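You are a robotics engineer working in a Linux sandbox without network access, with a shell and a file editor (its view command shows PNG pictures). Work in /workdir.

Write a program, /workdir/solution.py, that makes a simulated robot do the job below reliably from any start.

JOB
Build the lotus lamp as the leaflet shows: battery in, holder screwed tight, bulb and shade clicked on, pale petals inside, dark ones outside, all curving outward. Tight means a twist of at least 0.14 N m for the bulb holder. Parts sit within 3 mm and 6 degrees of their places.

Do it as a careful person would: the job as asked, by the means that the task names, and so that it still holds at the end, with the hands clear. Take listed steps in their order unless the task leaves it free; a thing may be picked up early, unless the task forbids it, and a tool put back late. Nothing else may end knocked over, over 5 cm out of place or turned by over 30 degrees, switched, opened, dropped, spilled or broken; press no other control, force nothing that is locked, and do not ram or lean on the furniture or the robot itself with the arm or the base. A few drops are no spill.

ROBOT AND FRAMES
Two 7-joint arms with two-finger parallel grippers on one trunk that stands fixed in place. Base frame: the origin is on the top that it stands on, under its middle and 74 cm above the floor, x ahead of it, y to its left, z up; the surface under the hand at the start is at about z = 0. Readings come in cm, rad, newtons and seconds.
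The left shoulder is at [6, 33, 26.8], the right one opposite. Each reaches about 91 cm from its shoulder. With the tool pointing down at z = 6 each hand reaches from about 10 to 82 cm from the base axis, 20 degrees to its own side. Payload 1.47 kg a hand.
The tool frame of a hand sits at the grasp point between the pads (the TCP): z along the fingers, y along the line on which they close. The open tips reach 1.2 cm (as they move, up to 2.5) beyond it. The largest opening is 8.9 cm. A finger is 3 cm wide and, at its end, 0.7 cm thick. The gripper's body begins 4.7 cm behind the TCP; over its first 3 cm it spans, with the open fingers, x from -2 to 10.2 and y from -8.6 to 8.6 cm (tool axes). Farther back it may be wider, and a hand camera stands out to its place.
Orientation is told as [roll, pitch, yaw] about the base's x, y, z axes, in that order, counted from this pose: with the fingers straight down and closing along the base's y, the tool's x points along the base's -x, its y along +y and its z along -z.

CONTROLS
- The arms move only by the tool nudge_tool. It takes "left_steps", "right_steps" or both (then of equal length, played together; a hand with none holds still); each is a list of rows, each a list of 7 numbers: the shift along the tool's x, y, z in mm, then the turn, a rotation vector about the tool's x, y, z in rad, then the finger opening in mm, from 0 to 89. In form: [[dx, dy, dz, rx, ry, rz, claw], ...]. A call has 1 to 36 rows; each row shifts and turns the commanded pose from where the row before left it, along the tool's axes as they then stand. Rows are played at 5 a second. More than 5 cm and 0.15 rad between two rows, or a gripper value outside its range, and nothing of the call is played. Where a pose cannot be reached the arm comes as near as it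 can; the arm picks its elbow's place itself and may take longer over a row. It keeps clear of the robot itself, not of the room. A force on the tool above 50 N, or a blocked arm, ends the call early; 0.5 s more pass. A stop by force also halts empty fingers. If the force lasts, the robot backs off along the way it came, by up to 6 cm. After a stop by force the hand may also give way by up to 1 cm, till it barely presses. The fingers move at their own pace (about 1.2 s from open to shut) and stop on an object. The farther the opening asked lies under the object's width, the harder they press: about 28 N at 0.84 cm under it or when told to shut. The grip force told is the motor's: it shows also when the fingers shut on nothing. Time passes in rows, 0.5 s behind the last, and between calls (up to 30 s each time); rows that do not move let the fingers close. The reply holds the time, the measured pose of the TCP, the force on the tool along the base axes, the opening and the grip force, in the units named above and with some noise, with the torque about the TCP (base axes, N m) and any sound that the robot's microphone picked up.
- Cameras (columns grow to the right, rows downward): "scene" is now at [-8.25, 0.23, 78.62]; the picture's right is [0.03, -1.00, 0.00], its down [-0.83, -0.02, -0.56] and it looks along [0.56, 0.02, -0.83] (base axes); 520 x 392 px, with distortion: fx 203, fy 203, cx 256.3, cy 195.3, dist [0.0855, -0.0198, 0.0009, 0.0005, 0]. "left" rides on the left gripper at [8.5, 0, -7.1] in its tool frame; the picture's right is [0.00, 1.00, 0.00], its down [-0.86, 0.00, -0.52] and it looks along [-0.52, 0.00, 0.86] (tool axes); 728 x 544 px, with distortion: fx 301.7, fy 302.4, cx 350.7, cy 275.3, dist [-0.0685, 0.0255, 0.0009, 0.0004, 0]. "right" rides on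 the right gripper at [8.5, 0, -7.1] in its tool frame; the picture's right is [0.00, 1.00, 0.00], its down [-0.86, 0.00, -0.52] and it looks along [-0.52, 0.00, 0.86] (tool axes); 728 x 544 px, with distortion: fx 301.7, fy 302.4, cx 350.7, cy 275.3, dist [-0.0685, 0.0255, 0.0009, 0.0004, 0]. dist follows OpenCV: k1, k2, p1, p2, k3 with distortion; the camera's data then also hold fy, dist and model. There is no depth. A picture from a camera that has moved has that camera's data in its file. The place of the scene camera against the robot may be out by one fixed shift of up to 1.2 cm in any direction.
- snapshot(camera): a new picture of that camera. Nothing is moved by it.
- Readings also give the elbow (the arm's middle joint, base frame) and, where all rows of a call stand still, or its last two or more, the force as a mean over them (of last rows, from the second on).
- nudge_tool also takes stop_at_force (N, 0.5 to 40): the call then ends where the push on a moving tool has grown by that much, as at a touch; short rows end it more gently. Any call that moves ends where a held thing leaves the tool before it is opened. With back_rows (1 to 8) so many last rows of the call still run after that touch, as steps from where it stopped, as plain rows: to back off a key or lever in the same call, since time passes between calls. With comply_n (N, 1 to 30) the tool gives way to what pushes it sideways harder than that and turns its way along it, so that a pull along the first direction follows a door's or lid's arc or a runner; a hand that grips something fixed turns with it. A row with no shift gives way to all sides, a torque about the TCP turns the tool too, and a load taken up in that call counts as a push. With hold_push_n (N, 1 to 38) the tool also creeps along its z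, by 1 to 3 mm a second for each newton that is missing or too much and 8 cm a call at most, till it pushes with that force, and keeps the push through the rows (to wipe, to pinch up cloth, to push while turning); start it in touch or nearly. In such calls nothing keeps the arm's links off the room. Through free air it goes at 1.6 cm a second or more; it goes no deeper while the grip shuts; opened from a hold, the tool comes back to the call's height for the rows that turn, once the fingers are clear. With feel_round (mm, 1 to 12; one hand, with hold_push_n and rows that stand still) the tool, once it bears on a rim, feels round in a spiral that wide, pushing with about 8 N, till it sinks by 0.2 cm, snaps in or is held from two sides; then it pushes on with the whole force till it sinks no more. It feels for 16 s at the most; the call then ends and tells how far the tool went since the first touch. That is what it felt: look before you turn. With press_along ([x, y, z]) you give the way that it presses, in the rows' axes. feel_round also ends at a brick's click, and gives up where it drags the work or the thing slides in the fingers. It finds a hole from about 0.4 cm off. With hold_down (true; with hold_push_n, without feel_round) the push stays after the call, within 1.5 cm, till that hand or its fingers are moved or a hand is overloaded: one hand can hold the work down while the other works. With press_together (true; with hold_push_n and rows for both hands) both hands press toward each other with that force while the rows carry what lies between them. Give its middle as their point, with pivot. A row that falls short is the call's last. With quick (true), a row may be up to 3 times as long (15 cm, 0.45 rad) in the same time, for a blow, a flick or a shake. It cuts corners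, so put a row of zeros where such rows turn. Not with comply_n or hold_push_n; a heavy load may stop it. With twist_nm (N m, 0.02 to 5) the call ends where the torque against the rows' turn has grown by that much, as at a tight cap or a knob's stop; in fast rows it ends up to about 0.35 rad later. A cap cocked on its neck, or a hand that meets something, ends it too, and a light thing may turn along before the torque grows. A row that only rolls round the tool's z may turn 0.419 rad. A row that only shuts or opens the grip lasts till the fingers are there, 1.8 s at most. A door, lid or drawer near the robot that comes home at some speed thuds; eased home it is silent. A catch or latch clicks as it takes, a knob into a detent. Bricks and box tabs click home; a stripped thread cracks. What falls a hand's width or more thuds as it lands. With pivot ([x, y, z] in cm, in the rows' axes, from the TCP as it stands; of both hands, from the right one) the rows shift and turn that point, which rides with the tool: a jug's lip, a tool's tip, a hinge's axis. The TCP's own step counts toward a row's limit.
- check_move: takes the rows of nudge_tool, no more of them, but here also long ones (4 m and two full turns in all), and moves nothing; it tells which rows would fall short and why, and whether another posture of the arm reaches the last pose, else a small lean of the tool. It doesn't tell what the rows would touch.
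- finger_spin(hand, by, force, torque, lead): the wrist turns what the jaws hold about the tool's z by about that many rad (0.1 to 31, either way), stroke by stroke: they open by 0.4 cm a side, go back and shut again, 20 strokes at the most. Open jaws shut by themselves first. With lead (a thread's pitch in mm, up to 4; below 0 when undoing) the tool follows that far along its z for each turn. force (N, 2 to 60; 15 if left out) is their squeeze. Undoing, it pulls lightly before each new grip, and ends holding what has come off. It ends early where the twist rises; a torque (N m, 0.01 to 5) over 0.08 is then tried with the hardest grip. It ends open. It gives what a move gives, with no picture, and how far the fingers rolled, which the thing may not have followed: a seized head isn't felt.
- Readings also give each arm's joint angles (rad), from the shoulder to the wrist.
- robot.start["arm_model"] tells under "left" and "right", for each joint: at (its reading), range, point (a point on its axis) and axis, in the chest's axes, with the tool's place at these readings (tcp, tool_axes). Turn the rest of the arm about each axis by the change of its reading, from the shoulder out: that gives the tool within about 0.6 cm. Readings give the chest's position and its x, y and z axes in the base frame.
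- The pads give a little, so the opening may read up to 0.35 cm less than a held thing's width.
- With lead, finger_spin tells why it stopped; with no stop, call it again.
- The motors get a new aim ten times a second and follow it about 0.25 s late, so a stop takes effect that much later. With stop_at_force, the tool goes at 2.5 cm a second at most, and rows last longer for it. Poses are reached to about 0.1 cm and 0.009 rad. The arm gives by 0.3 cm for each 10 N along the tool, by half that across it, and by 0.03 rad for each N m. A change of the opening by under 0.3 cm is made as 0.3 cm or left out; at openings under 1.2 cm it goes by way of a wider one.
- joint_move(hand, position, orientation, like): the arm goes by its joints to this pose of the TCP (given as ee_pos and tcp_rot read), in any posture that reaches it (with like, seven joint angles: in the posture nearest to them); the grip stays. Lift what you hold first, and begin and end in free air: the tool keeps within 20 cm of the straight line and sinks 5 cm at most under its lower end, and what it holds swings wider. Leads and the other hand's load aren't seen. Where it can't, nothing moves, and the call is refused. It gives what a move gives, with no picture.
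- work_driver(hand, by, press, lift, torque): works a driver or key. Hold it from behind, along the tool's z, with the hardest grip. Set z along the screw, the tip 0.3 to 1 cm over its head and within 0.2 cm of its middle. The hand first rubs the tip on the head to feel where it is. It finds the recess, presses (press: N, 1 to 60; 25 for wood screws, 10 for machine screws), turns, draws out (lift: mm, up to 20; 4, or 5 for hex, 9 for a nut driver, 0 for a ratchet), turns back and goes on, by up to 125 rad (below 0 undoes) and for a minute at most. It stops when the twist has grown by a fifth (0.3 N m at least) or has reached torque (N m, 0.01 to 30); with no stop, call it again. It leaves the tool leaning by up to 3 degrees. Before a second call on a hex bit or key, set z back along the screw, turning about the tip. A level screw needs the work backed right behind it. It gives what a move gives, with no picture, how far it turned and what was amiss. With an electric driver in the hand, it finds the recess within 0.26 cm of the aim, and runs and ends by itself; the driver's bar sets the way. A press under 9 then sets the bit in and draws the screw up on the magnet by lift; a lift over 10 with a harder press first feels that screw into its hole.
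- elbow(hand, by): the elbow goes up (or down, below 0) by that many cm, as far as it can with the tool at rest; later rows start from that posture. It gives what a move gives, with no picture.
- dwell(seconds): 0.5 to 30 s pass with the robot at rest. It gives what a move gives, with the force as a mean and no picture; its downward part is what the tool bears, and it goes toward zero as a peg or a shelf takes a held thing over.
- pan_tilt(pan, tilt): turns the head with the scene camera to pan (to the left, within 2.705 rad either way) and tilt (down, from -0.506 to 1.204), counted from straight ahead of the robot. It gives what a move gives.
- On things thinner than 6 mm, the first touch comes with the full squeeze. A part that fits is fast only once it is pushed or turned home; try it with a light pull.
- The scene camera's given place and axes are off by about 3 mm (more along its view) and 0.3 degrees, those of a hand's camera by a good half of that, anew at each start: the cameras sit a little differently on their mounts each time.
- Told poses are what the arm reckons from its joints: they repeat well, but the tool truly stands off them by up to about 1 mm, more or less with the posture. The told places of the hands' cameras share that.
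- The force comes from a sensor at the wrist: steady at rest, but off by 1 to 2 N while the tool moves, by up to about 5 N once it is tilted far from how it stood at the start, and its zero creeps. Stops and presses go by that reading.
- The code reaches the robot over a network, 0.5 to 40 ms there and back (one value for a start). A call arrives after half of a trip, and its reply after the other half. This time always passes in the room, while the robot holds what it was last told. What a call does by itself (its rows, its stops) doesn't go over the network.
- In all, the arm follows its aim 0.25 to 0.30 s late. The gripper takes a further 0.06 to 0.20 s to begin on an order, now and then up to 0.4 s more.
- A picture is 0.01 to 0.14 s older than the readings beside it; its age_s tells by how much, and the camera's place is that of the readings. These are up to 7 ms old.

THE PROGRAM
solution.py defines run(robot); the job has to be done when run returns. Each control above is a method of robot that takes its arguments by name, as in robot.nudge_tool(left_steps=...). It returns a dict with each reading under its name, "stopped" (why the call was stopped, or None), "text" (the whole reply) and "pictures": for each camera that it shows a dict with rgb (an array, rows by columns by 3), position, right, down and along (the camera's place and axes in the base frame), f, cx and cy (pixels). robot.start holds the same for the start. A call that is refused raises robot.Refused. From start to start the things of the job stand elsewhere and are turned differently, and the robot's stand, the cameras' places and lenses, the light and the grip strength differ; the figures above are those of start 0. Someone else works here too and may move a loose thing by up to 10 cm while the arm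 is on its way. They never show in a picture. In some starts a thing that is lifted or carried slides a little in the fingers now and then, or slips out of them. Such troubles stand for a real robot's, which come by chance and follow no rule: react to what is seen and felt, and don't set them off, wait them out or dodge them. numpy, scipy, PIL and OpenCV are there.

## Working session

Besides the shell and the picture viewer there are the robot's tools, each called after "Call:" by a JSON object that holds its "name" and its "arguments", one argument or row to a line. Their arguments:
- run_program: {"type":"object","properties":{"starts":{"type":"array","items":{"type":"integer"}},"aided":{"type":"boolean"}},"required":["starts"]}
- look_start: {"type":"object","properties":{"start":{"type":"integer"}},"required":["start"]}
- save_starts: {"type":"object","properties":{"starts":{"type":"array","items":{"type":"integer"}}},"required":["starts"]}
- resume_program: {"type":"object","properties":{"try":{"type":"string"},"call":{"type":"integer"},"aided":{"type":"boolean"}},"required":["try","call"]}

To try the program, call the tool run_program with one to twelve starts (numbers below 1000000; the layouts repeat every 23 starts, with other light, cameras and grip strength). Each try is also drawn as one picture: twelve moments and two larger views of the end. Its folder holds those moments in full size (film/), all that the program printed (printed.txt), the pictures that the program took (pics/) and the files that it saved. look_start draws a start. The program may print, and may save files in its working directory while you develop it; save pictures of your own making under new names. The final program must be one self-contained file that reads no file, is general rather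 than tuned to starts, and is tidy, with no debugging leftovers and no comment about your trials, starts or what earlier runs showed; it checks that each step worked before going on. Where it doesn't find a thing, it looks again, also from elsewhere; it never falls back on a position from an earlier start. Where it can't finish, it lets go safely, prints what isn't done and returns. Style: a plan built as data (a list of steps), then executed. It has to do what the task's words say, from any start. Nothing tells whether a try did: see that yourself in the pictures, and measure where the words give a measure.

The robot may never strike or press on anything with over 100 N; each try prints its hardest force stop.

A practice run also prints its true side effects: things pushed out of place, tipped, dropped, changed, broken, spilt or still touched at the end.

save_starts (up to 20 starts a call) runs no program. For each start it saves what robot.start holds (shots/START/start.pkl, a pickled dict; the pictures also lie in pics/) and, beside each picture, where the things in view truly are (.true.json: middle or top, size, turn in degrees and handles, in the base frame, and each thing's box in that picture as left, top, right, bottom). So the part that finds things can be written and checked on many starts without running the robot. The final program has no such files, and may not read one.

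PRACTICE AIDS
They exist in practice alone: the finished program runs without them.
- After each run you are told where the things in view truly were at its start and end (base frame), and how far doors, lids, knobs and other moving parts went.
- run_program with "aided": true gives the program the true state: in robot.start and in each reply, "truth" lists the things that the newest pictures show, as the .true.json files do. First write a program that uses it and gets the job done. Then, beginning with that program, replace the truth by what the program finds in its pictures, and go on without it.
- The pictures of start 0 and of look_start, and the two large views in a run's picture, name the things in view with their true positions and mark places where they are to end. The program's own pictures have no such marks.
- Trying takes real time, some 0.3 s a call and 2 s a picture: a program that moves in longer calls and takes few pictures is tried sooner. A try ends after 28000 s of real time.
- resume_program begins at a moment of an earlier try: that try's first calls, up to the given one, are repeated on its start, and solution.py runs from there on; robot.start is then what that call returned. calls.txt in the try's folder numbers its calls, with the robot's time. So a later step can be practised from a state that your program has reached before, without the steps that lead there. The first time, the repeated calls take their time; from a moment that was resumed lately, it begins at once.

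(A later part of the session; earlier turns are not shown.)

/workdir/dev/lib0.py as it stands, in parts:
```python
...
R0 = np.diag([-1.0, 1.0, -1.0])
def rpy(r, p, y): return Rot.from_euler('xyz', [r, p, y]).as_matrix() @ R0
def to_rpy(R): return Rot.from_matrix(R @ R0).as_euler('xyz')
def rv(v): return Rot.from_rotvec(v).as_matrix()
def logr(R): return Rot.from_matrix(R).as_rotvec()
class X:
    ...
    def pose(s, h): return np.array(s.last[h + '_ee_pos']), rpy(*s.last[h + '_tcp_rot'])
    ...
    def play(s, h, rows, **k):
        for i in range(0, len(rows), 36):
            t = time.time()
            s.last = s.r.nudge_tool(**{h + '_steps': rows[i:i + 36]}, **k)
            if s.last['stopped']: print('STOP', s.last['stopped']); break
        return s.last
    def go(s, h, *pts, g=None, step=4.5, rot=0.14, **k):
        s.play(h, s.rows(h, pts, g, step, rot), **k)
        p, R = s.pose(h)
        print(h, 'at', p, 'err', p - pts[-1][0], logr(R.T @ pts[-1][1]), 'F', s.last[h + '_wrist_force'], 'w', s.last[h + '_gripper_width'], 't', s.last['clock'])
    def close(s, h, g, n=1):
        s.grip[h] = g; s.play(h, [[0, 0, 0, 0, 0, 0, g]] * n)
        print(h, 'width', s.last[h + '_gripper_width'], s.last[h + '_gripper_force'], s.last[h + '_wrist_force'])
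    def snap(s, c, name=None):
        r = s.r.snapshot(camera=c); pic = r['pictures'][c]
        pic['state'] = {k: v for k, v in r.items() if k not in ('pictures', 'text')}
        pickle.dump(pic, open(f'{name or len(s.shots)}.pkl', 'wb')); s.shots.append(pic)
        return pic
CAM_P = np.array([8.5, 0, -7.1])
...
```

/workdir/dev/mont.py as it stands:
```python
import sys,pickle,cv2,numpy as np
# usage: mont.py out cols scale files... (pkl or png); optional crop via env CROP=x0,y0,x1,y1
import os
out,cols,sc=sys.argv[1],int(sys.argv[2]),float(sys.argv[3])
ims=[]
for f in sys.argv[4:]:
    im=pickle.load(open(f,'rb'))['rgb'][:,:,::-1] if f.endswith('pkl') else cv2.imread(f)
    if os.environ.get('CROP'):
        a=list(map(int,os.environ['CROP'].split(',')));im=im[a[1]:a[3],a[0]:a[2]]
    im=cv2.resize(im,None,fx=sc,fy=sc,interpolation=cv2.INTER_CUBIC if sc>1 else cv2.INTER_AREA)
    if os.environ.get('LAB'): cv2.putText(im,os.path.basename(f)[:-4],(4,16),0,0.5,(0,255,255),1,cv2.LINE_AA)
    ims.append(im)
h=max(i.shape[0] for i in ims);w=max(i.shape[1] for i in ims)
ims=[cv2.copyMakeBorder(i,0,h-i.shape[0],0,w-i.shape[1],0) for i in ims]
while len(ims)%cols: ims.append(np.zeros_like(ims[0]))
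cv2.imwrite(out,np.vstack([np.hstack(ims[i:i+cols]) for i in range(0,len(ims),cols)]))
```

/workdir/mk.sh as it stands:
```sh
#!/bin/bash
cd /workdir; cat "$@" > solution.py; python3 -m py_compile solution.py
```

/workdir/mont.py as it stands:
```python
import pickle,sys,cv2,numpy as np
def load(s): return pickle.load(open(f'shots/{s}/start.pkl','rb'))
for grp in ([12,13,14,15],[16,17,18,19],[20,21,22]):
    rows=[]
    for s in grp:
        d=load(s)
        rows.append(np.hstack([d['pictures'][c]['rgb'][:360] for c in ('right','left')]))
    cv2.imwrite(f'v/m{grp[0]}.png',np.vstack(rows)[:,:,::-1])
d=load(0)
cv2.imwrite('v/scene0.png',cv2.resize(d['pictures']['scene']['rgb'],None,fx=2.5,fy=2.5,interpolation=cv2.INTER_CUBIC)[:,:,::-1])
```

View /workdir/v/a.png

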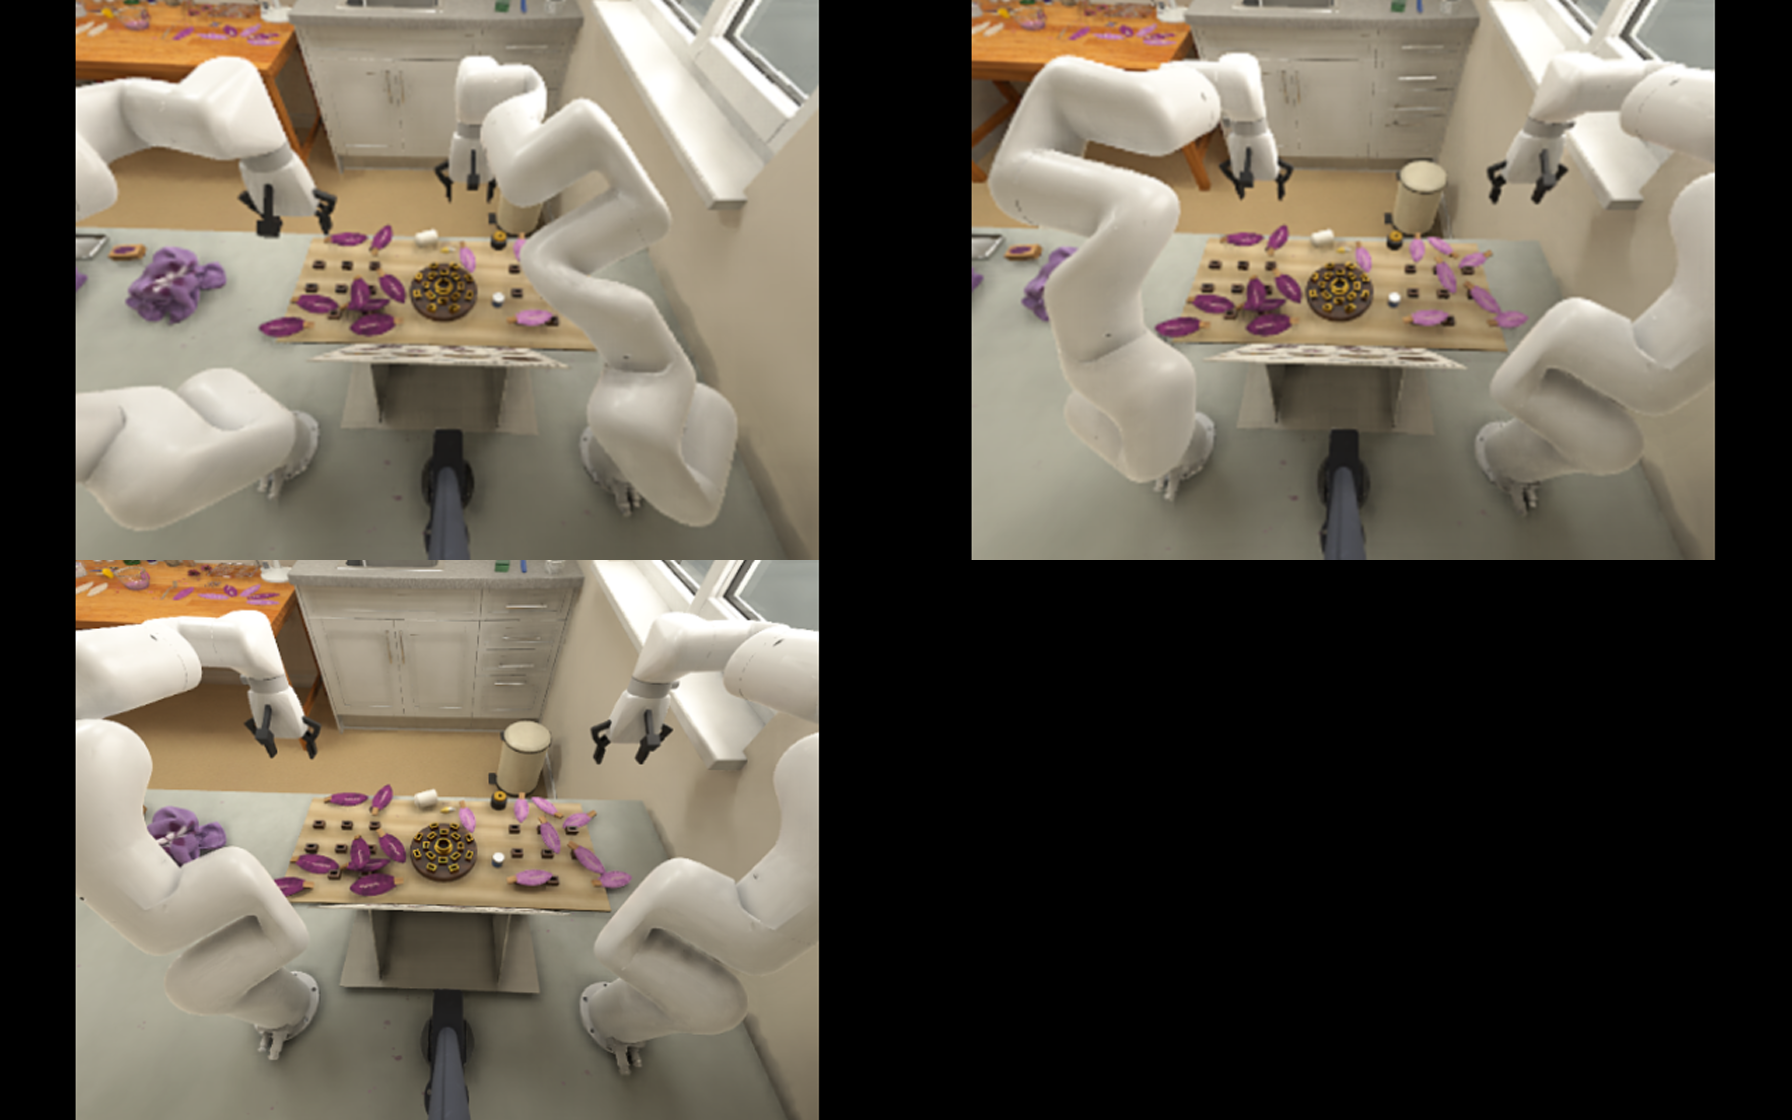

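```bash
cd /workdir
cat >> dev/lib0.py <<'E'
def skew(a): return np.array([[0,-a[2],a[1]],[a[2],0,-a[0]],[-a[1],a[0],0]])
class Chain:
    def __init__(s, m, chest):
        s.at=np.array(m['at']); s.lo,s.hi=np.array(m['range']).T; s.pt=np.array(m['point'])+chest
        s.ax=np.array(m['axis']); s.ax/=np.linalg.norm(s.ax,axis=1)[:,None]; s.tcp=np.array(m['tcp'])+chest; s.R=np.array(m['tool_axes']).T
        s.R=Rot.from_matrix(s.R).as_matrix()
    def fk(s,q):
        R=np.eye(3);t=np.zeros(3);P=[];A=[]
        for i in range(7):
            P.append(R@s.pt[i]+t);A.append(R@s.ax[i])
            Q=rv(s.ax[i]*(q[i]-s.at[i])); t=t+R@(s.pt[i]-Q@s.pt[i]); R=R@Q
        return R@s.tcp+t,R@s.R,np.array(P),np.array(A)
    def ik(s,p,R,q,fix=None):
        q=np.array(q,float)
        for it in range(100):
            c,C,P,A=s.fk(q); e=np.r_[(p-c)/30,logr(R@C.T)]
            J=np.vstack([np.cross(A,c-P).T/30,A.T])
            if fix is not None: J[:,fix]=0
            d=J.T@np.linalg.solve(J@J.T+1e-4*np.eye(6),e); d*=min(1,0.3/abs(d).max()); q=np.clip(q+d,s.lo,s.hi)
            if abs(e).max()<1e-4: return q
        return None
E
cat > dev/e4.py <<'E'
def run(robot):
    x = X(robot)
    ch = {h: Chain(robot.start['arm_model'][h], np.array(robot.start['chest position'])) for h in ('left','right')}
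    def st(h, tag):
        q=np.array(x.last[h+'_joint angles']); print(tag,'q',q,'elb',x.last[h+'_elbow'],'fk err',ch[h].fk(q)[0]-x.pose(h)[0],'t',x.last['clock'])
    def jm(h,p,R,q):
        t=time.time()
        x.last=robot.joint_move(hand=h,position=[float(v) for v in p],orientation=[float(v) for v in to_rpy(R)],like=[float(v) for v in q]); print('want',q,round(time.time()-t,1),x.last['stopped'], x.pose(h)[0]-p); st(h,'jm')
    h='left'
    for y in (40,22,4):
        x.go(h,([42,y,22],rpy(0,0.3,0))); st(h,'go')
    for y in (4,22,40):
        x.go(h,([59,y,22],rpy(0,0.2,0))); st(h,'go')
        if y==22: break
    p=np.array([55,25,25.]);R=rpy(0,0,0)
    for q1 in (0.0,0.6,1.2):
        q=ch[h].ik(p,R,[q1,0,0,1.8,0,1.2,-2.4],0)
        jm(h,p,R,q)
        x.go(h,(p+[0,0,-2],R),step=1); st(h,'down2')
        x.go(h,(p+[0,0,-10],R),step=2); st(h,'down10')
        x.go(h,(p+[-10,0,-10],R),step=2); st(h,'back10')
    h='right'
    p=np.array([45,-25,25.]);R=rpy(0,0,-3.0)
    q=ch[h].ik(p,R,[0.3,0,0,1.8,0,1.2,0.5],0); jm(h,p,R,q)
    R=rpy(-1.3,0,0);p=np.array([45,-10,30.])
    q=ch[h].ik(p,R,[0.0,0,0,1.8,0.5,1.2,-2],0); print(q)
    if q is not None: jm(h,p,R,q)
    print(x.last['text'][-900:])
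E
./mk.sh dev/lib0.py dev/e4.py
```

```text
(no output)
```

Call:
{"name": "run_program", "arguments": {
  "starts": [3]
}}

```text
start 3: the program crashed; ended at 20 s after 13 calls; force stops 0; side effects: none; picture: runs/007_start3/film.png
truly, at the start (base frame, cm): battery pack middle [40.9, -12.5, 2.6], turned 70.0 degrees; pale lamp petal middle [35.8, -20.1, 3.1], turned -170.0 degrees; pale lamp petal middle [36.9, -41.1, 1.1], turned 18.0 degrees; pale lamp petal middle [61.1, -21.0, 1.2], turned -98.0 degrees; pale lamp petal middle [56.8, -4.5, 1.4], turned -75.0 degrees; pale lamp petal middle [56.6, -37.1, 1.2], turned -150.0 degrees; pale lamp petal middle [42.4, -35.6, 2.9], turned 138.0 degrees; pale lamp petal middle [61.3, -28.5, 1.2], turned 127.0 degrees; pale lamp petal middle [50.0, -27.3, 2.6], turned 109.0 degrees; dark lamp petal middle [45.6, 16.6, 1.6], turned -51.0 degrees; dark lamp petal middle [62.6, 32.4, 1.6], turned -174.0 degrees; dark lamp petal middle [38.8, 22.5, 2.4], turned -174.0 degrees; dark lamp petal middle [42.5, 24.5, 3.0], turned 110.0 degrees; dark lamp petal middle [32.4, 41.3, 1.6], turned 4.0 degrees; dark lamp petal middle [39.3, 36.0, 1.6], turned 171.0 degrees; dark lamp petal middle [33.1, 18.5, 2.3], turned 12.0 degrees
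truly, at the end (base frame, cm): battery pack middle [40.9, -12.5, 2.6], turned 70.0 degrees; pale lamp petal middle [35.8, -20.1, 3.1], turned -170.0 degrees; pale lamp petal middle [36.9, -41.1, 1.1], turned 18.0 degrees; pale lamp petal middle [61.1, -21.0, 1.2], turned -98.0 degrees; pale lamp petal middle [56.8, -4.5, 1.4], turned -75.0 degrees; pale lamp petal middle [56.6, -37.1, 1.2], turned -150.0 degrees; pale lamp petal middle [42.4, -35.6, 2.9], turned 138.0 degrees; pale lamp petal middle [61.3, -28.5, 1.2], turned 127.0 degrees; pale lamp petal middle [50.0, -27.3, 2.6], turned 109.0 degrees; dark lamp petal middle [45.6, 16.6, 1.6], turned -51.0 degrees; dark lamp petal middle [62.6, 32.4, 1.6], turned -174.0 degrees; dark lamp petal middle [38.8, 22.5, 2.4], turned -174.0 degrees; dark lamp petal middle [42.5, 24.5, 3.0], turned 110.0 degrees; dark lamp petal middle [32.4, 41.3, 1.6], turned 4.0 degrees; dark lamp petal middle [39.3, 36.0, 1.6], turned 171.0 degrees; dark lamp petal middle [33.1, 18.5, 2.3], turned 12.0 degrees
0.076  0.167  1.888 -0.014  1.178 -2.969] 2.9 None [0.04 0.06 0.05]
jm q [ 0.007  0.077  0.159  1.885 -0.014  1.182 -2.969] elb [13.41, 32.11, 55.6] fk err [-0.026  0.022  0.014] t 10.4
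left at [54.95 24.93 22.93] err [-0.05 -0.07 -0.07] [ 0.    -0.002 -0.005] F [0.1, 0.0, 0.2] w 8.87 t 11.5
down2 q [ 0.009  0.091  0.161  1.93  -0.016  1.124 -2.972] elb [13.8, 32.12, 55.51] fk err [ 0.006 -0.041 -0.003] t 11.5
left at [55.07 25.   15.02] err [0.07 0.   0.02] [0.    0.003 0.004] F [0.2, 0.4, 0.5] w 8.87 t 12.8
down10 q [ 0.01   0.18   0.159  2.058 -0.037  0.904 -2.95 ] elb [16.29, 32.1, 54.71] fk err [ 0.013 -0.026 -0.013] t 12.8
left at [45.01 25.05 15.  ] err [0.01 0.05 0.  ] [0.002 0.005 0.002] F [0.3, 0.2, -0.3] w 8.87 t 14.6
back10 q [ 0.024 -0.136  0.176  2.428  0.028  0.843 -2.96 ] elb [7.1, 32.1, 56.49] fk err [0.003 0.018 0.035] t 14.6
want [ 0.6    0.083 -0.454  1.888  0.04   1.179 -3.009] 2.5 None [0.04 0.01 0.01]
jm q [ 0.564  0.084 -0.419  1.887  0.038  1.18  -3.005] elb [13.19, 30.9, 55.61] fk err [-0.03   0.071 -0.06 ] t 16.1
left at [55.05 25.   22.91] err [ 0.05  0.   -0.09] [-0.002 -0.002 -0.004] F [0.0, 0.1, 0.1] w 8.87 t 17.3
down2 q [ 0.557  0.099 -0.412  1.929  0.047  1.122 -3.019] elb [13.6, 30.69, 55.51] fk err [0.017 0.005 0.018] t 17.3
left at [54.93 25.01 14.99] err [-0.07  0.01 -0.01] [ 0.005  0.    -0.004] F [0.0, 0.1, 0.3] w 8.87 t 18.6
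down10 q [ 0.536  0.188 -0.387  2.059  0.084  0.909 -3.044] elb [15.91, 29.49, 54.72] fk err [ 0.048 -0.088  0.094] t 18.6
left at [44.96 24.93 15.07] err [-0.04 -0.07  0.07] [-0.003  0.005  0.001] F [0.1, 0.1, 0.0] w 8.87 t 20.2
back10 q [ 0.56  -0.145 -0.351  2.429 -0.065  0.843 -2.885] elb [7.49, 34.19, 56.49] fk err [ 0.019 -0.037  0.015] t 20.2
Traceback (most recent call last):
  File "solution.py", line 87, in run
    jm(h,p,R,q)
    ~~^^^^^^^^^
  File "solution.py", line 77, in jm
    x.last=robot.joint_move(hand=h,position=[float(v) for v in p],orientation=[float(v) for v in to_rpy(R)],like=[float(v) for v in q]); print('want',q,round(time.time()-t,1),x.last['stopped'], x.pose(h)[0]-p); st(h,'jm')
                                                                                                                                    ^
TypeError: 'NoneType' object is not iterable
```

```bash
cd /workdir; grep -v "^left at" $(ls -d runs/*start3 | tail -1)/printed.txt | head -24
```

```text
go q [ 1.161 -0.291 -1.222  2.122 -0.276  1.44  -3.068] elb [7.91, 41.11, 55.39] fk err [ 0.024 -0.006  0.042] t 1.7
go q [ 1.511 -0.194 -1.194  2.105 -0.08   1.395 -2.766] elb [10.6, 37.0, 55.91] fk err [0.017 0.052 0.014] t 3.2
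go q [ 1.536  0.339 -1.08   1.805  0.429  1.473 -2.808] elb [10.99, 21.1, 53.6] fk err [ 0.013  0.038 -0.001] t 5.3
go q [ 0.935  0.826 -0.88   1.065  0.635  1.684 -2.951] elb [23.41, 16.21, 44.21] fk err [0.076 0.094 0.025] t 6.7
go q [ 0.49   0.431 -0.384  1.499  0.19   1.44  -3.061] elb [21.6, 26.9, 51.39] fk err [-0.014 -0.073  0.005] t 8.2
want [ 0.     0.076  0.167  1.888 -0.014  1.178 -2.969] 2.9 None [0.04 0.06 0.05]
jm q [ 0.007  0.077  0.159  1.885 -0.014  1.182 -2.969] elb [13.41, 32.11, 55.6] fk err [-0.026  0.022  0.014] t 10.4
down2 q [ 0.009  0.091  0.161  1.93  -0.016  1.124 -2.972] elb [13.8, 32.12, 55.51] fk err [ 0.006 -0.041 -0.003] t 11.5
down10 q [ 0.01   0.18   0.159  2.058 -0.037  0.904 -2.95 ] elb [16.29, 32.1, 54.71] fk err [ 0.013 -0.026 -0.013] t 12.8
back10 q [ 0.024 -0.136  0.176  2.428  0.028  0.843 -2.96 ] elb [7.1, 32.1, 56.49] fk err [0.003 0.018 0.035] t 14.6
want [ 0.6    0.083 -0.454  1.888  0.04   1.179 -3.009] 2.5 None [0.04 0.01 0.01]
jm q [ 0.564  0.084 -0.419  1.887  0.038  1.18  -3.005] elb [13.19, 30.9, 55.61] fk err [-0.03   0.071 -0.06 ] t 16.1
down2 q [ 0.557  0.099 -0.412  1.929  0.047  1.122 -3.019] elb [13.6, 30.69, 55.51] fk err [0.017 0.005 0.018] t 17.3
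down10 q [ 0.536  0.188 -0.387  2.059  0.084  0.909 -3.044] elb [15.91, 29.49, 54.72] fk err [ 0.048 -0.088  0.094] t 18.6
back10 q [ 0.56  -0.145 -0.351  2.429 -0.065  0.843 -2.885] elb [7.49, 34.19, 56.49] fk err [ 0.019 -0.037  0.015] t 20.2
Traceback (most recent call last):
  File "solution.py", line 87, in run
    jm(h,p,R,q)
    ~~^^^^^^^^^
  File "solution.py", line 77, in jm
```

```bash
cd /workdir
cat > dev/meas.py <<'E'
import sys; sys.path.insert(0,'/workdir/dev')
from lib0 import *
from scipy.optimize import least_squares
class V:
    def __init__(s,f):
        d=pickle.load(open(f,'rb')) if isinstance(f,str) else f; s.d=d; s.rgb=d['rgb']; s.p0=np.array(d['position']); s.R0=Rot.from_matrix(np.array([d['right'],d['down'],d['along']]).T).as_matrix()
        s.K=np.array([[d['f'],0,d['cx']],[0,d['fy'],d['cy']],[0,0,1.]]); s.dist=np.array(d['dist'],float); s.set(np.zeros(6))
    def set(s,dl): s.p=s.p0+s.R0@dl[:3]; s.R=s.R0@rv(dl[3:])
    def proj(s,X):
        c=(np.asarray(X,float)-s.p)@s.R; x=c[...,0]/c[...,2]; y=c[...,1]/c[...,2]; r=x*x+y*y; k1,k2,p1,p2,k3=s.dist
        g=1+r*(k1+r*(k2+r*k3))
        return np.stack([s.K[0,0]*(x*g+2*p1*x*y+p2*(r+2*x*x))+s.K[0,2], s.K[1,1]*(y*g+p1*(r+2*y*y)+2*p2*x*y)+s.K[1,2]],-1)
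    def ray(s,uv):
        n=cv2.undistortPoints(np.array(uv,float).reshape(-1,1,2),s.K,s.dist).reshape(-1,2)
        d=np.c_[n,np.ones(len(n))]@s.R.T; return d/np.linalg.norm(d,axis=1)[:,None]
    def onz(s,uv,z):
        d=s.ray(uv); return s.p+d*((z-s.p[2])/d[:,2])[:,None]
    def plane(s,o,ex,ey,w,h,res):
        a,b=np.meshgrid(np.arange(int(w/res))*res,np.arange(int(h/res))*res)
        uv=s.proj(np.array(o)+a[...,None]*np.array(ex)+b[...,None]*np.array(ey)).astype(np.float32)
        return cv2.remap(s.rgb,uv[...,0],uv[...,1],cv2.INTER_CUBIC)
def tri(vs,uvs):
    A=np.zeros((3,3));b=np.zeros(3)
    for v,uv in zip(vs,uvs):
        d=v.ray([uv])[0];M=np.eye(3)-np.outer(d,d);A+=M;b+=M@v.p
    X=np.linalg.solve(A,b); return X,[np.round(v.proj(X)-uv,1) for v,uv in zip(vs,uvs)]
def sample(img,uv):
    uv=uv.astype(np.float32); return cv2.remap(img,uv[...,0],uv[...,1],cv2.INTER_LINEAR,borderMode=cv2.BORDER_REPLICATE)
def search(img,uv,n,rng):
    t=np.arange(-rng-1,rng+1.01,0.5); pr=sample(img,uv[:,None]+t[None,:,None]*n[:,None])
    g=pr[:,:-2]-pr[:,2:]; tt=t[1:-1]; k=np.clip((g*np.exp(-0.5*(tt/(rng*1.0))**2)).argmax(1),1,len(tt)-2); i=np.arange(len(k))
    a,b,c=g[i,k-1],g[i,k],g[i,k+1]; off=np.clip(0.5*(a-c)/np.minimum(a-2*b+c,-1e-6),-1,1)
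    return tt[k]+0.5*off,b
def draw(v,pts,box,sc=3,col=(0,255,0)):
    im=cv2.resize(v.rgb[box[1]:box[3],box[0]:box[2],::-1],None,fx=sc,fy=sc,interpolation=cv2.INTER_CUBIC)
    for u in (v.proj(pts)-box[:2]+0.5)*sc-0.5:
        if abs(u).max()<1e4: cv2.circle(im,(int(u[0]*16),int(u[1]*16)),14,col,-1,cv2.LINE_AA,4)
    return im
E
cat > dev/m_base.py <<'E'
from meas import *
vs=[V(f'/workdir/runs/005_start0/base{i}.pkl') for i in range(4)]+[V(f'/workdir/runs/004_start0/base{i}.pkl') for i in range(2)]
c=tri([vs[0],vs[5],vs[4]],[(180+278/2.6,70+365/2.6),(1025-728,792-544),(296,761-544)]);print(c)
print(tri([vs[0],vs[5],vs[4]],[(180+284/2.6,70+124/2.6),(1016-728,702-544),(297,679-544)]))
print(tri([vs[0],vs[5],vs[4]],[(180+652/2.6,70+216/2.6),(1153-728,737-544),(421,710-544)]))
def rect(w,t):
    s=np.linspace(-0.7,0.7,5);P=[];N=[]
    for sg in(-1,1):
        P+=[(a*w/2,sg*t/2) for a in s];N+=[(0,sg)]*5
        P+=[(sg*w/2,a*t/2) for a in s[::2]*0.7];N+=[(sg,0)]*3
    return np.array(P),np.array(N,float)
def model(x):
    cx,cy,yaw=x[6:9];out=[];nn=[]
    for j,(r,z,tl) in enumerate((x[9:12],x[12:15])):
        for k in range(8):
            a=yaw+(k+j/2)*np.pi/4;er=np.array([np.cos(a),np.sin(a),0]);et=np.array([-np.sin(a),np.cos(a),0]);ez=np.array([0,0,1.])
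            ax=ez*np.cos(tl)+er*np.sin(tl);ey=er*np.cos(tl)-ez*np.sin(tl);c=np.array([cx,cy,z])+r*er
            P,N=rect(x[15],x[16]);out.append(c+P[:,:1]*et+P[:,1:]*ey);nn.append(N[:,:1]*et+N[:,1:]*ey)
            P,N=rect(x[17],x[18]);out.append(c+P[:,:1]*et+P[:,1:]*ey-x[19]*ax);nn.append(-(N[:,:1]*et+N[:,1:]*ey))
    a=np.linspace(0,2*np.pi,40,endpoint=False);e=np.c_[np.cos(a),np.sin(a),0*a]
    out.append([cx,cy,x[20]]+e*x[21]);nn.append(-e)
    return np.vstack(out),np.vstack(nn)
x=np.r_[np.zeros(6),c[0][:2],0,4.6,4.3,0.15,8.0,4.2,0.4,2.3,1.45,1.7,0.9,0.15,c[0][2],1.65]
if len(sys.argv)>1: x[9:15]=list(map(float,sys.argv[1:7]))
for rng in (5,4,3,2,2,1.5,1.5):
    obs=[]
    for v in vs:
        v.set(x[:6]);P,N=model(x);uv=v.proj(P);n=v.proj(P+0.05*N)-uv;T=np.cross(N,[0,0,1.]);t=v.proj(P+.05*T)-uv;t/=np.linalg.norm(t,axis=1)[:,None];n-=t*(n*t).sum(1)[:,None];n/=np.linalg.norm(n,axis=1)[:,None]
        img=cv2.GaussianBlur((v.rgb[...,0]*0.5+v.rgb[...,1]*0.5-0.5*v.rgb[...,2]).astype(np.float32),(0,0),0.6)
        d,g=search(img,uv,n,rng);ok=(g>10)&(uv[:,1]<325);obs.append((uv+d[:,None]*n,n,ok))
    def res(x):
        P,N=model(x);r=[]
        for v,(t,n,ok) in zip(vs,obs): v.set(x[:6]);r.append(((v.proj(P)-t)*n).sum(1)[ok])
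        return np.r_[np.concatenate(r),x[:3]/0.2,x[3:6]/0.003]
    s=least_squares(res,x,loss='cauchy',f_scale=rng/4);x=s.x;print(x,np.median(abs(s.fun)))
ims=[]
for v in vs[:2]+vs[4:]: v.set(x[:6]);ims.append(draw(v,model(x)[0],[140,50,480,340],2))
cv2.imwrite('/workdir/v/a.png',np.vstack([np.hstack(ims[:2]),np.hstack(ims[2:])]));np.save('/workdir/dev/base0.npy',x)
E
cd dev; python3 m_base.py
```

```text
(array([44.004, -2.951,  5.077]), [array([ 0.9, -0.5]), array([-0.4,  0. ]), array([-0.5,  0.4])])
(array([39.333, -3.008,  4.603]), [array([-0.3, -0.4]), array([ 1., -0.]), array([-0.7,  0.3])])
(array([41.08 ,  3.919,  4.482]), [array([-0.4, -0.7]), array([ 0.2, -0. ]), array([0.2, 0.7])])
[-0.016 -0.019 -0.022  0.    -0.003  0.003 43.953 -3.068 -0.003  4.642  4.636  0.038  7.532  4.621  0.107  2.302  1.481  1.678  0.88   0.094  5.17
  1.56 ] 0.48704271371560104
[-0.037 -0.024 -0.026  0.    -0.002 -0.001 43.963 -3.097  0.     4.642  4.668 -0.006  7.47   4.671  0.001  2.306  1.484  1.652  0.847  0.073  5.185
  1.552] 0.3756227503778284
[-0.045 -0.029 -0.001 -0.    -0.002 -0.001 43.967 -3.094  0.001  4.635  4.666 -0.006  7.458  4.672 -0.004  2.304  1.484  1.646  0.841  0.073  5.182
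  1.548] 0.35220007842272344
[-0.052 -0.032  0.009 -0.    -0.001 -0.001 43.968 -3.093  0.001  4.633  4.664 -0.005  7.454  4.671 -0.006  2.303  1.486  1.642  0.84   0.078  5.174
  1.548] 0.3609963758465199
[-0.05  -0.034  0.013 -0.    -0.001 -0.001 43.969 -3.092  0.001  4.632  4.665 -0.006  7.453  4.671 -0.009  2.302  1.486  1.642  0.84   0.077  5.173
  1.548] 0.36565462890417666
[-0.056 -0.038  0.013 -0.001 -0.001 -0.001 43.969 -3.094  0.001  4.633  4.664 -0.004  7.453  4.671 -0.007  2.304  1.487  1.644  0.841  0.081  5.172
  1.547] 0.37427800526067734
[-0.05  -0.038  0.009 -0.001 -0.001 -0.001 43.968 -3.092  0.001  4.634  4.665 -0.005  7.454  4.671 -0.009  2.304  1.487  1.643  0.84   0.08   5.173
  1.547] 0.38557323755069367
```

View /workdir/v/a.png

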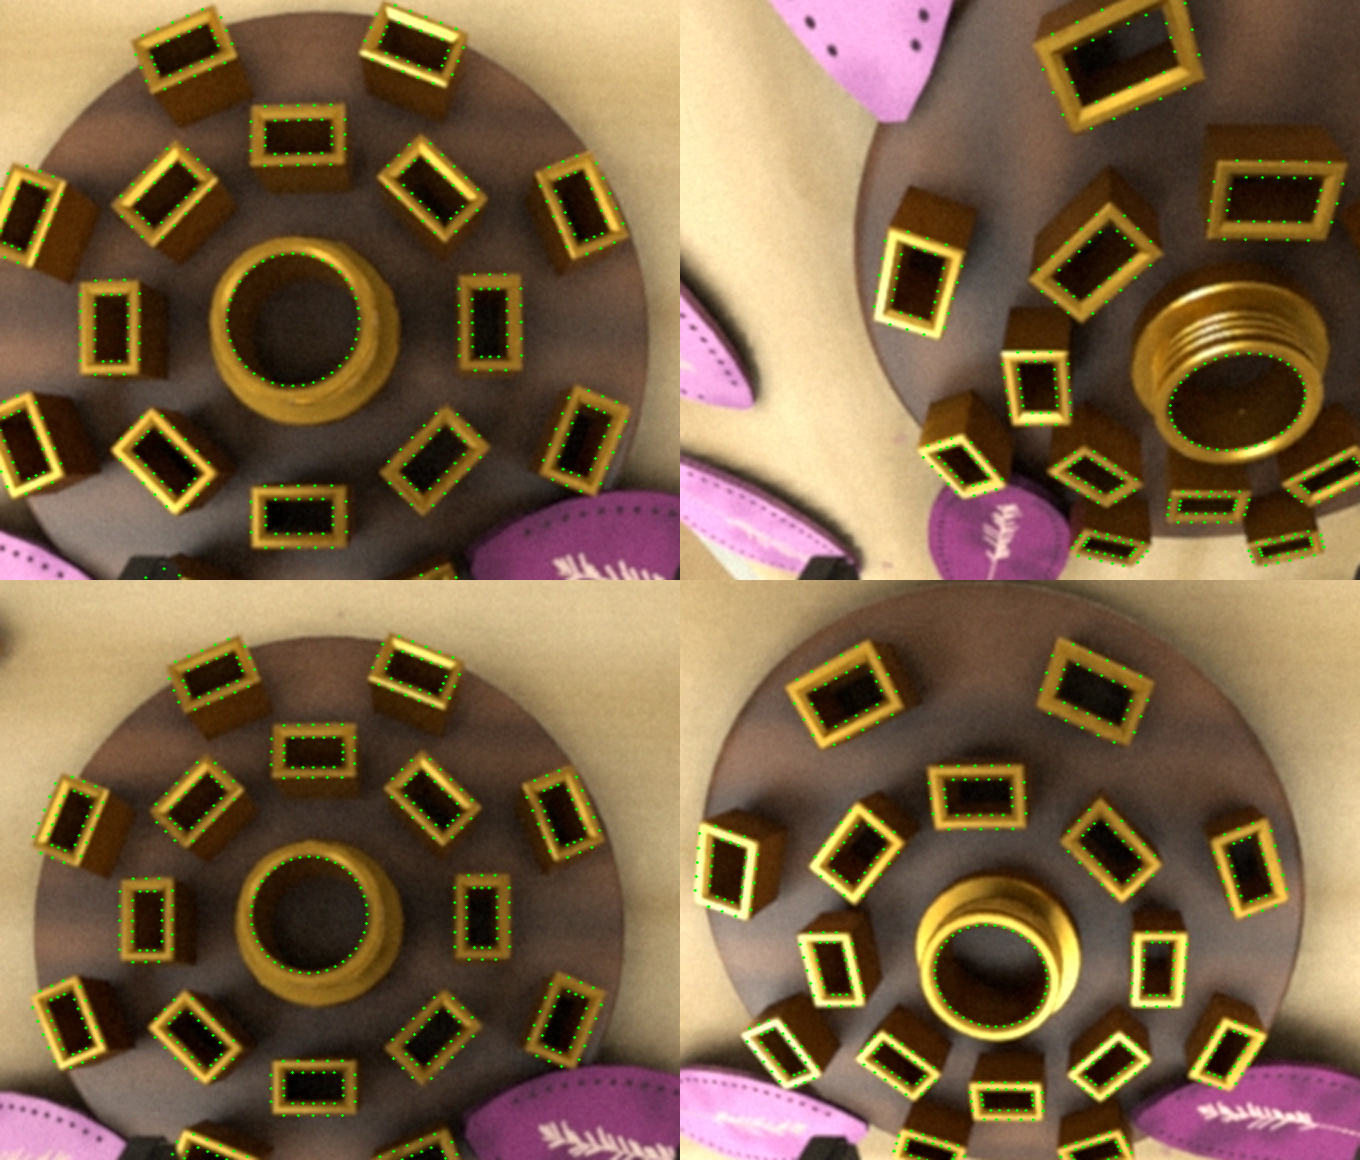

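```bash
cd /workdir
cd dev; python3 - <<'E'
from meas import *
vs=[V(f'/workdir/runs/005_start0/pale{i}.pkl') for i in range(3)]
c=lambda x,y,i:(220+(x-364*i)/1.3,150+(y-650)/1.3)
print(tri(vs[:2],[c(322,886,0),c(662,860,1)]),tri(vs[:2],[c(260,866,0),c(606,840,1)]),tri(vs,[c(44,793,0),c(368,775,1),c(768,789,2)]))
vs=[V(f'/workdir/runs/005_start0/stand{i}.pkl') for i in range(3)]
c=lambda x,y,i:(120+(x-480*i),60+(y-380))
print(tri(vs,[c(235,680,0),c(744,682,1),c(1236,679,2)]))
print(tri(vs,[c(236,532,0),c(698,540,1),c(1182,548,2)]))
E
```

```text
(array([ 63.805, -13.791,   2.256]), [array([-0.5,  0. ]), array([0.5, 0.1])]) (array([ 63.091, -16.142,   1.753]), [array([-0.5,  0. ]), array([0.5, 0.1])]) (array([ 60.152, -25.047,   0.937]), [array([-0.6,  0.2]), array([ 1.3, -1. ]), array([-0.4,  0.7])])
(array([39.353, 24.777, 13.364]), [array([ 0.3, -0.4]), array([-0.4,  0.2]), array([0.4, 0.2])])
(array([42.944, 24.99 ,  4.092]), [array([-3.3,  2.6]), array([2.9, 0.4]), array([-3.7, -2.7])])
```

```bash
cd /workdir; cat > dev/e5.py <<'E'
import sys
def run(robot):
    sys.stdout=open('log.txt','w',buffering=1)
    x = X(robot); h='right'
    P=np.array([31,-10,12.]);R=rpy(0,0,-3.0)
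    x.go('left', ([45,35,30],rpy(0,0,1.0)))
    x.go(h,([42,-20,25],rpy(0,0,-1.5)),([36,-12,20],R)); 
    g=89
    for i,d in enumerate([(0,0,0),(0,0,0),(10,0,0),(-10,0,0),(0,0,0),(0,0,10),(0,0,-10),(0,.5,0),(0,.5,0),(0,.5,0),(0,-1.5,0),(0,0,0)]):
        x.play(h,[[*d,0,0,0,g]]); print(d,x.last[h+'_ee_pos'],x.last[h+'_tcp_rot'],x.last['clock'])
    x.last=robot.dwell(seconds=1); print('dwell',x.last[h+'_ee_pos'],x.last[h+'_tcp_rot'],x.last['clock'])
    R=rpy(0,0,-3.14)
    for g in (89,60,45,30,16,0):
        x.go(h,([31,-5,6],R),g=g); x.close(h,g)
        x.go(h,([31,-5,4],R))
        x.go(h,([31,-5,1],R),step=0.1,stop_at_force=3)
        print('TOUCH',g,x.last[h+'_ee_pos'],x.last[h+'_wrist_force'],x.last[h+'_gripper_width'])
        x.play(h,[[0,0,0,0,0,0,g]]*2); print('  still',x.last[h+'_ee_pos'],x.last[h+'_wrist_force'])
    x.go(h,([31,-5,15],R),g=30)
    R=rpy(0,0,-1.845)
    x.go(h,([62.8,-14.3,15],R)); x.go(h,([62.8,-14.3,5],R)); x.go(h,([62.8,-14.3,3.65],R),step=0.5); x.snap(h,'pre'); x.close(h,5); x.snap(h,'grip')
    x.go(h,([62.8,-14.3,15],R)); x.snap(h,'lift')
    x.go(h,([40,-8,30],rpy(0,0,-0.1)))
    print(x.last['text'])
    def camat(c,R): return np.array(c)-R@CAM_P,R
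    x.go('left',([45,30,30],rpy(0,0.8,1.57)))
    for i,(c,p,yw) in enumerate([([45,8,27.5],1.57,1.57),([45,5,28],1.7,1.57),([42,12,36],1.57,1.57),([48,6,22],2.0,1.57),([48,3,38],1.0,1.57),([52,-2,42],0.6,1.57),([55,6,30],1.57,1.0)]):
        x.go('left',camat(c,rpy(0,p,yw))); x.close('left',89); x.snap('left',f'p{i}')
    pickle.dump(x.pose(h),open('pose.pk','wb'))
    x.go('left',([45,25,32],rpy(0,0.6,1.57)))
    x.go(h,([40,-30,30],rpy(0,0,-0.1)))
    z=np.array([0.54,0,-0.84]);z/=np.linalg.norm(z);R=np.c_[[0,-1,0],np.cross(z,[0,-1,0]),z];T=np.array([39.35,24.78,13.36])
    x.go('left',(T-z*8,R),g=30); x.snap('left','dpre'); x.go('left',(T+z*1.0,R),step=2); x.close('left',0); x.snap('left','dgrip')
    x.go('left',(T+z+[0,0,4],R),step=1); x.go('left',(T+z+[0,0,20],R)); x.snap('left','dlift')
    x.go('left',([41,5,35],R))
    pickle.dump(x.pose('left'),open('posel.pk','wb'))
    x.go(h,([45,-30,30],rpy(0,0.8,-1.57)))
    for i,(c,p,yw) in enumerate([([43,-10,30],1.57,-1.57),([43,-7,30],1.8,-1.57),([53,-5,30],1.7,-0.9),([33,-5,30],1.7,-2.3),([43,-14,42],1.57,-1.57)]):
        x.go(h,camat(c,rpy(0,p,yw))); x.close(h,5); x.snap(h,f'd{i}')
E
./mk.sh dev/lib0.py dev/e5.py
```

```text
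(no output)
```

Call:
{"name": "run_program", "arguments": {
  "starts": [0]
}}

```text
start 0: the program ran to its end; ended at 119 s after 104 calls; force stops 0; side effects: lotus inner5 broken; lotus inner5 is still touched; lotus outer4 is still touched; lotus leaflet is still touched; picture: runs/008_start0/film.png
truly, at the start (base frame, cm): battery pack middle [35.7, -37.6, 2.6], turned -76.0 degrees; pale lamp petal middle [56.4, -41.6, 1.2], turned 150.0 degrees; pale lamp petal middle [35.7, -19.8, 2.3], turned 24.0 degrees; pale lamp petal middle [48.1, -40.0, 1.3], turned 19.0 degrees; pale lamp petal middle [61.4, 6.6, 1.4], turned -147.0 degrees; pale lamp petal middle [60.9, -4.6, 1.4], turned -157.0 degrees; pale lamp petal middle [61.7, -19.1, 1.4], turned -15.0 degrees; pale lamp petal middle [51.2, -14.3, 2.2], turned -178.0 degrees; pale lamp petal middle [39.1, -25.9, 1.4], turned 10.0 degrees; dark lamp petal middle [51.2, 7.5, 2.8], turned 165.0 degrees; dark lamp petal middle [49.1, 22.7, 3.1], turned 54.0 degrees; dark lamp petal middle [52.4, 30.2, 3.2], turned 177.0 degrees; dark lamp petal middle [38.1, 20.0, 2.6], turned -15.0 degrees; dark lamp petal middle [41.9, 25.0, 7.1], turned 90.0 degrees; dark lamp petal middle [37.6, 41.6, 1.0], turned 47.0 degrees; dark lamp petal middle [32.1, 31.2, 1.8], turned 13.0 degrees
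truly, at the end (base frame, cm): battery pack middle [35.9, -37.6, 2.6], turned -76.0 degrees; pale lamp petal middle [56.6, -41.6, 1.2], turned 150.0 degrees; pale lamp petal middle [35.9, -19.8, 2.3], turned 24.0 degrees; pale lamp petal middle [48.3, -40.0, 1.3], turned 19.0 degrees; pale lamp petal middle [61.7, 6.6, 1.4], turned -147.0 degrees; pale lamp petal middle [61.1, -4.6, 1.4], turned -157.0 degrees; pale lamp petal middle [43.1, -4.7, 28.4], turned 1.0 degrees; pale lamp petal middle [51.4, -14.3, 2.2], turned -178.0 degrees; pale lamp petal middle [39.4, -25.9, 1.4], turned 9.0 degrees; dark lamp petal middle [51.6, 7.7, 2.7], turned 166.0 degrees; dark lamp petal middle [60.1, 23.6, 3.4], turned 141.0 degrees; dark lamp petal middle [53.0, 30.1, 3.1], turned -172.0 degrees; dark lamp petal middle [38.5, 20.0, 2.5], turned -14.0 degrees; dark lamp petal middle [45.0, 5.2, 30.7], turned 90.0 degrees; dark lamp petal middle [37.7, 41.6, 1.0], turned 48.0 degrees; dark lamp petal middle [32.4, 31.2, 1.8], turned 13.0 degrees
```

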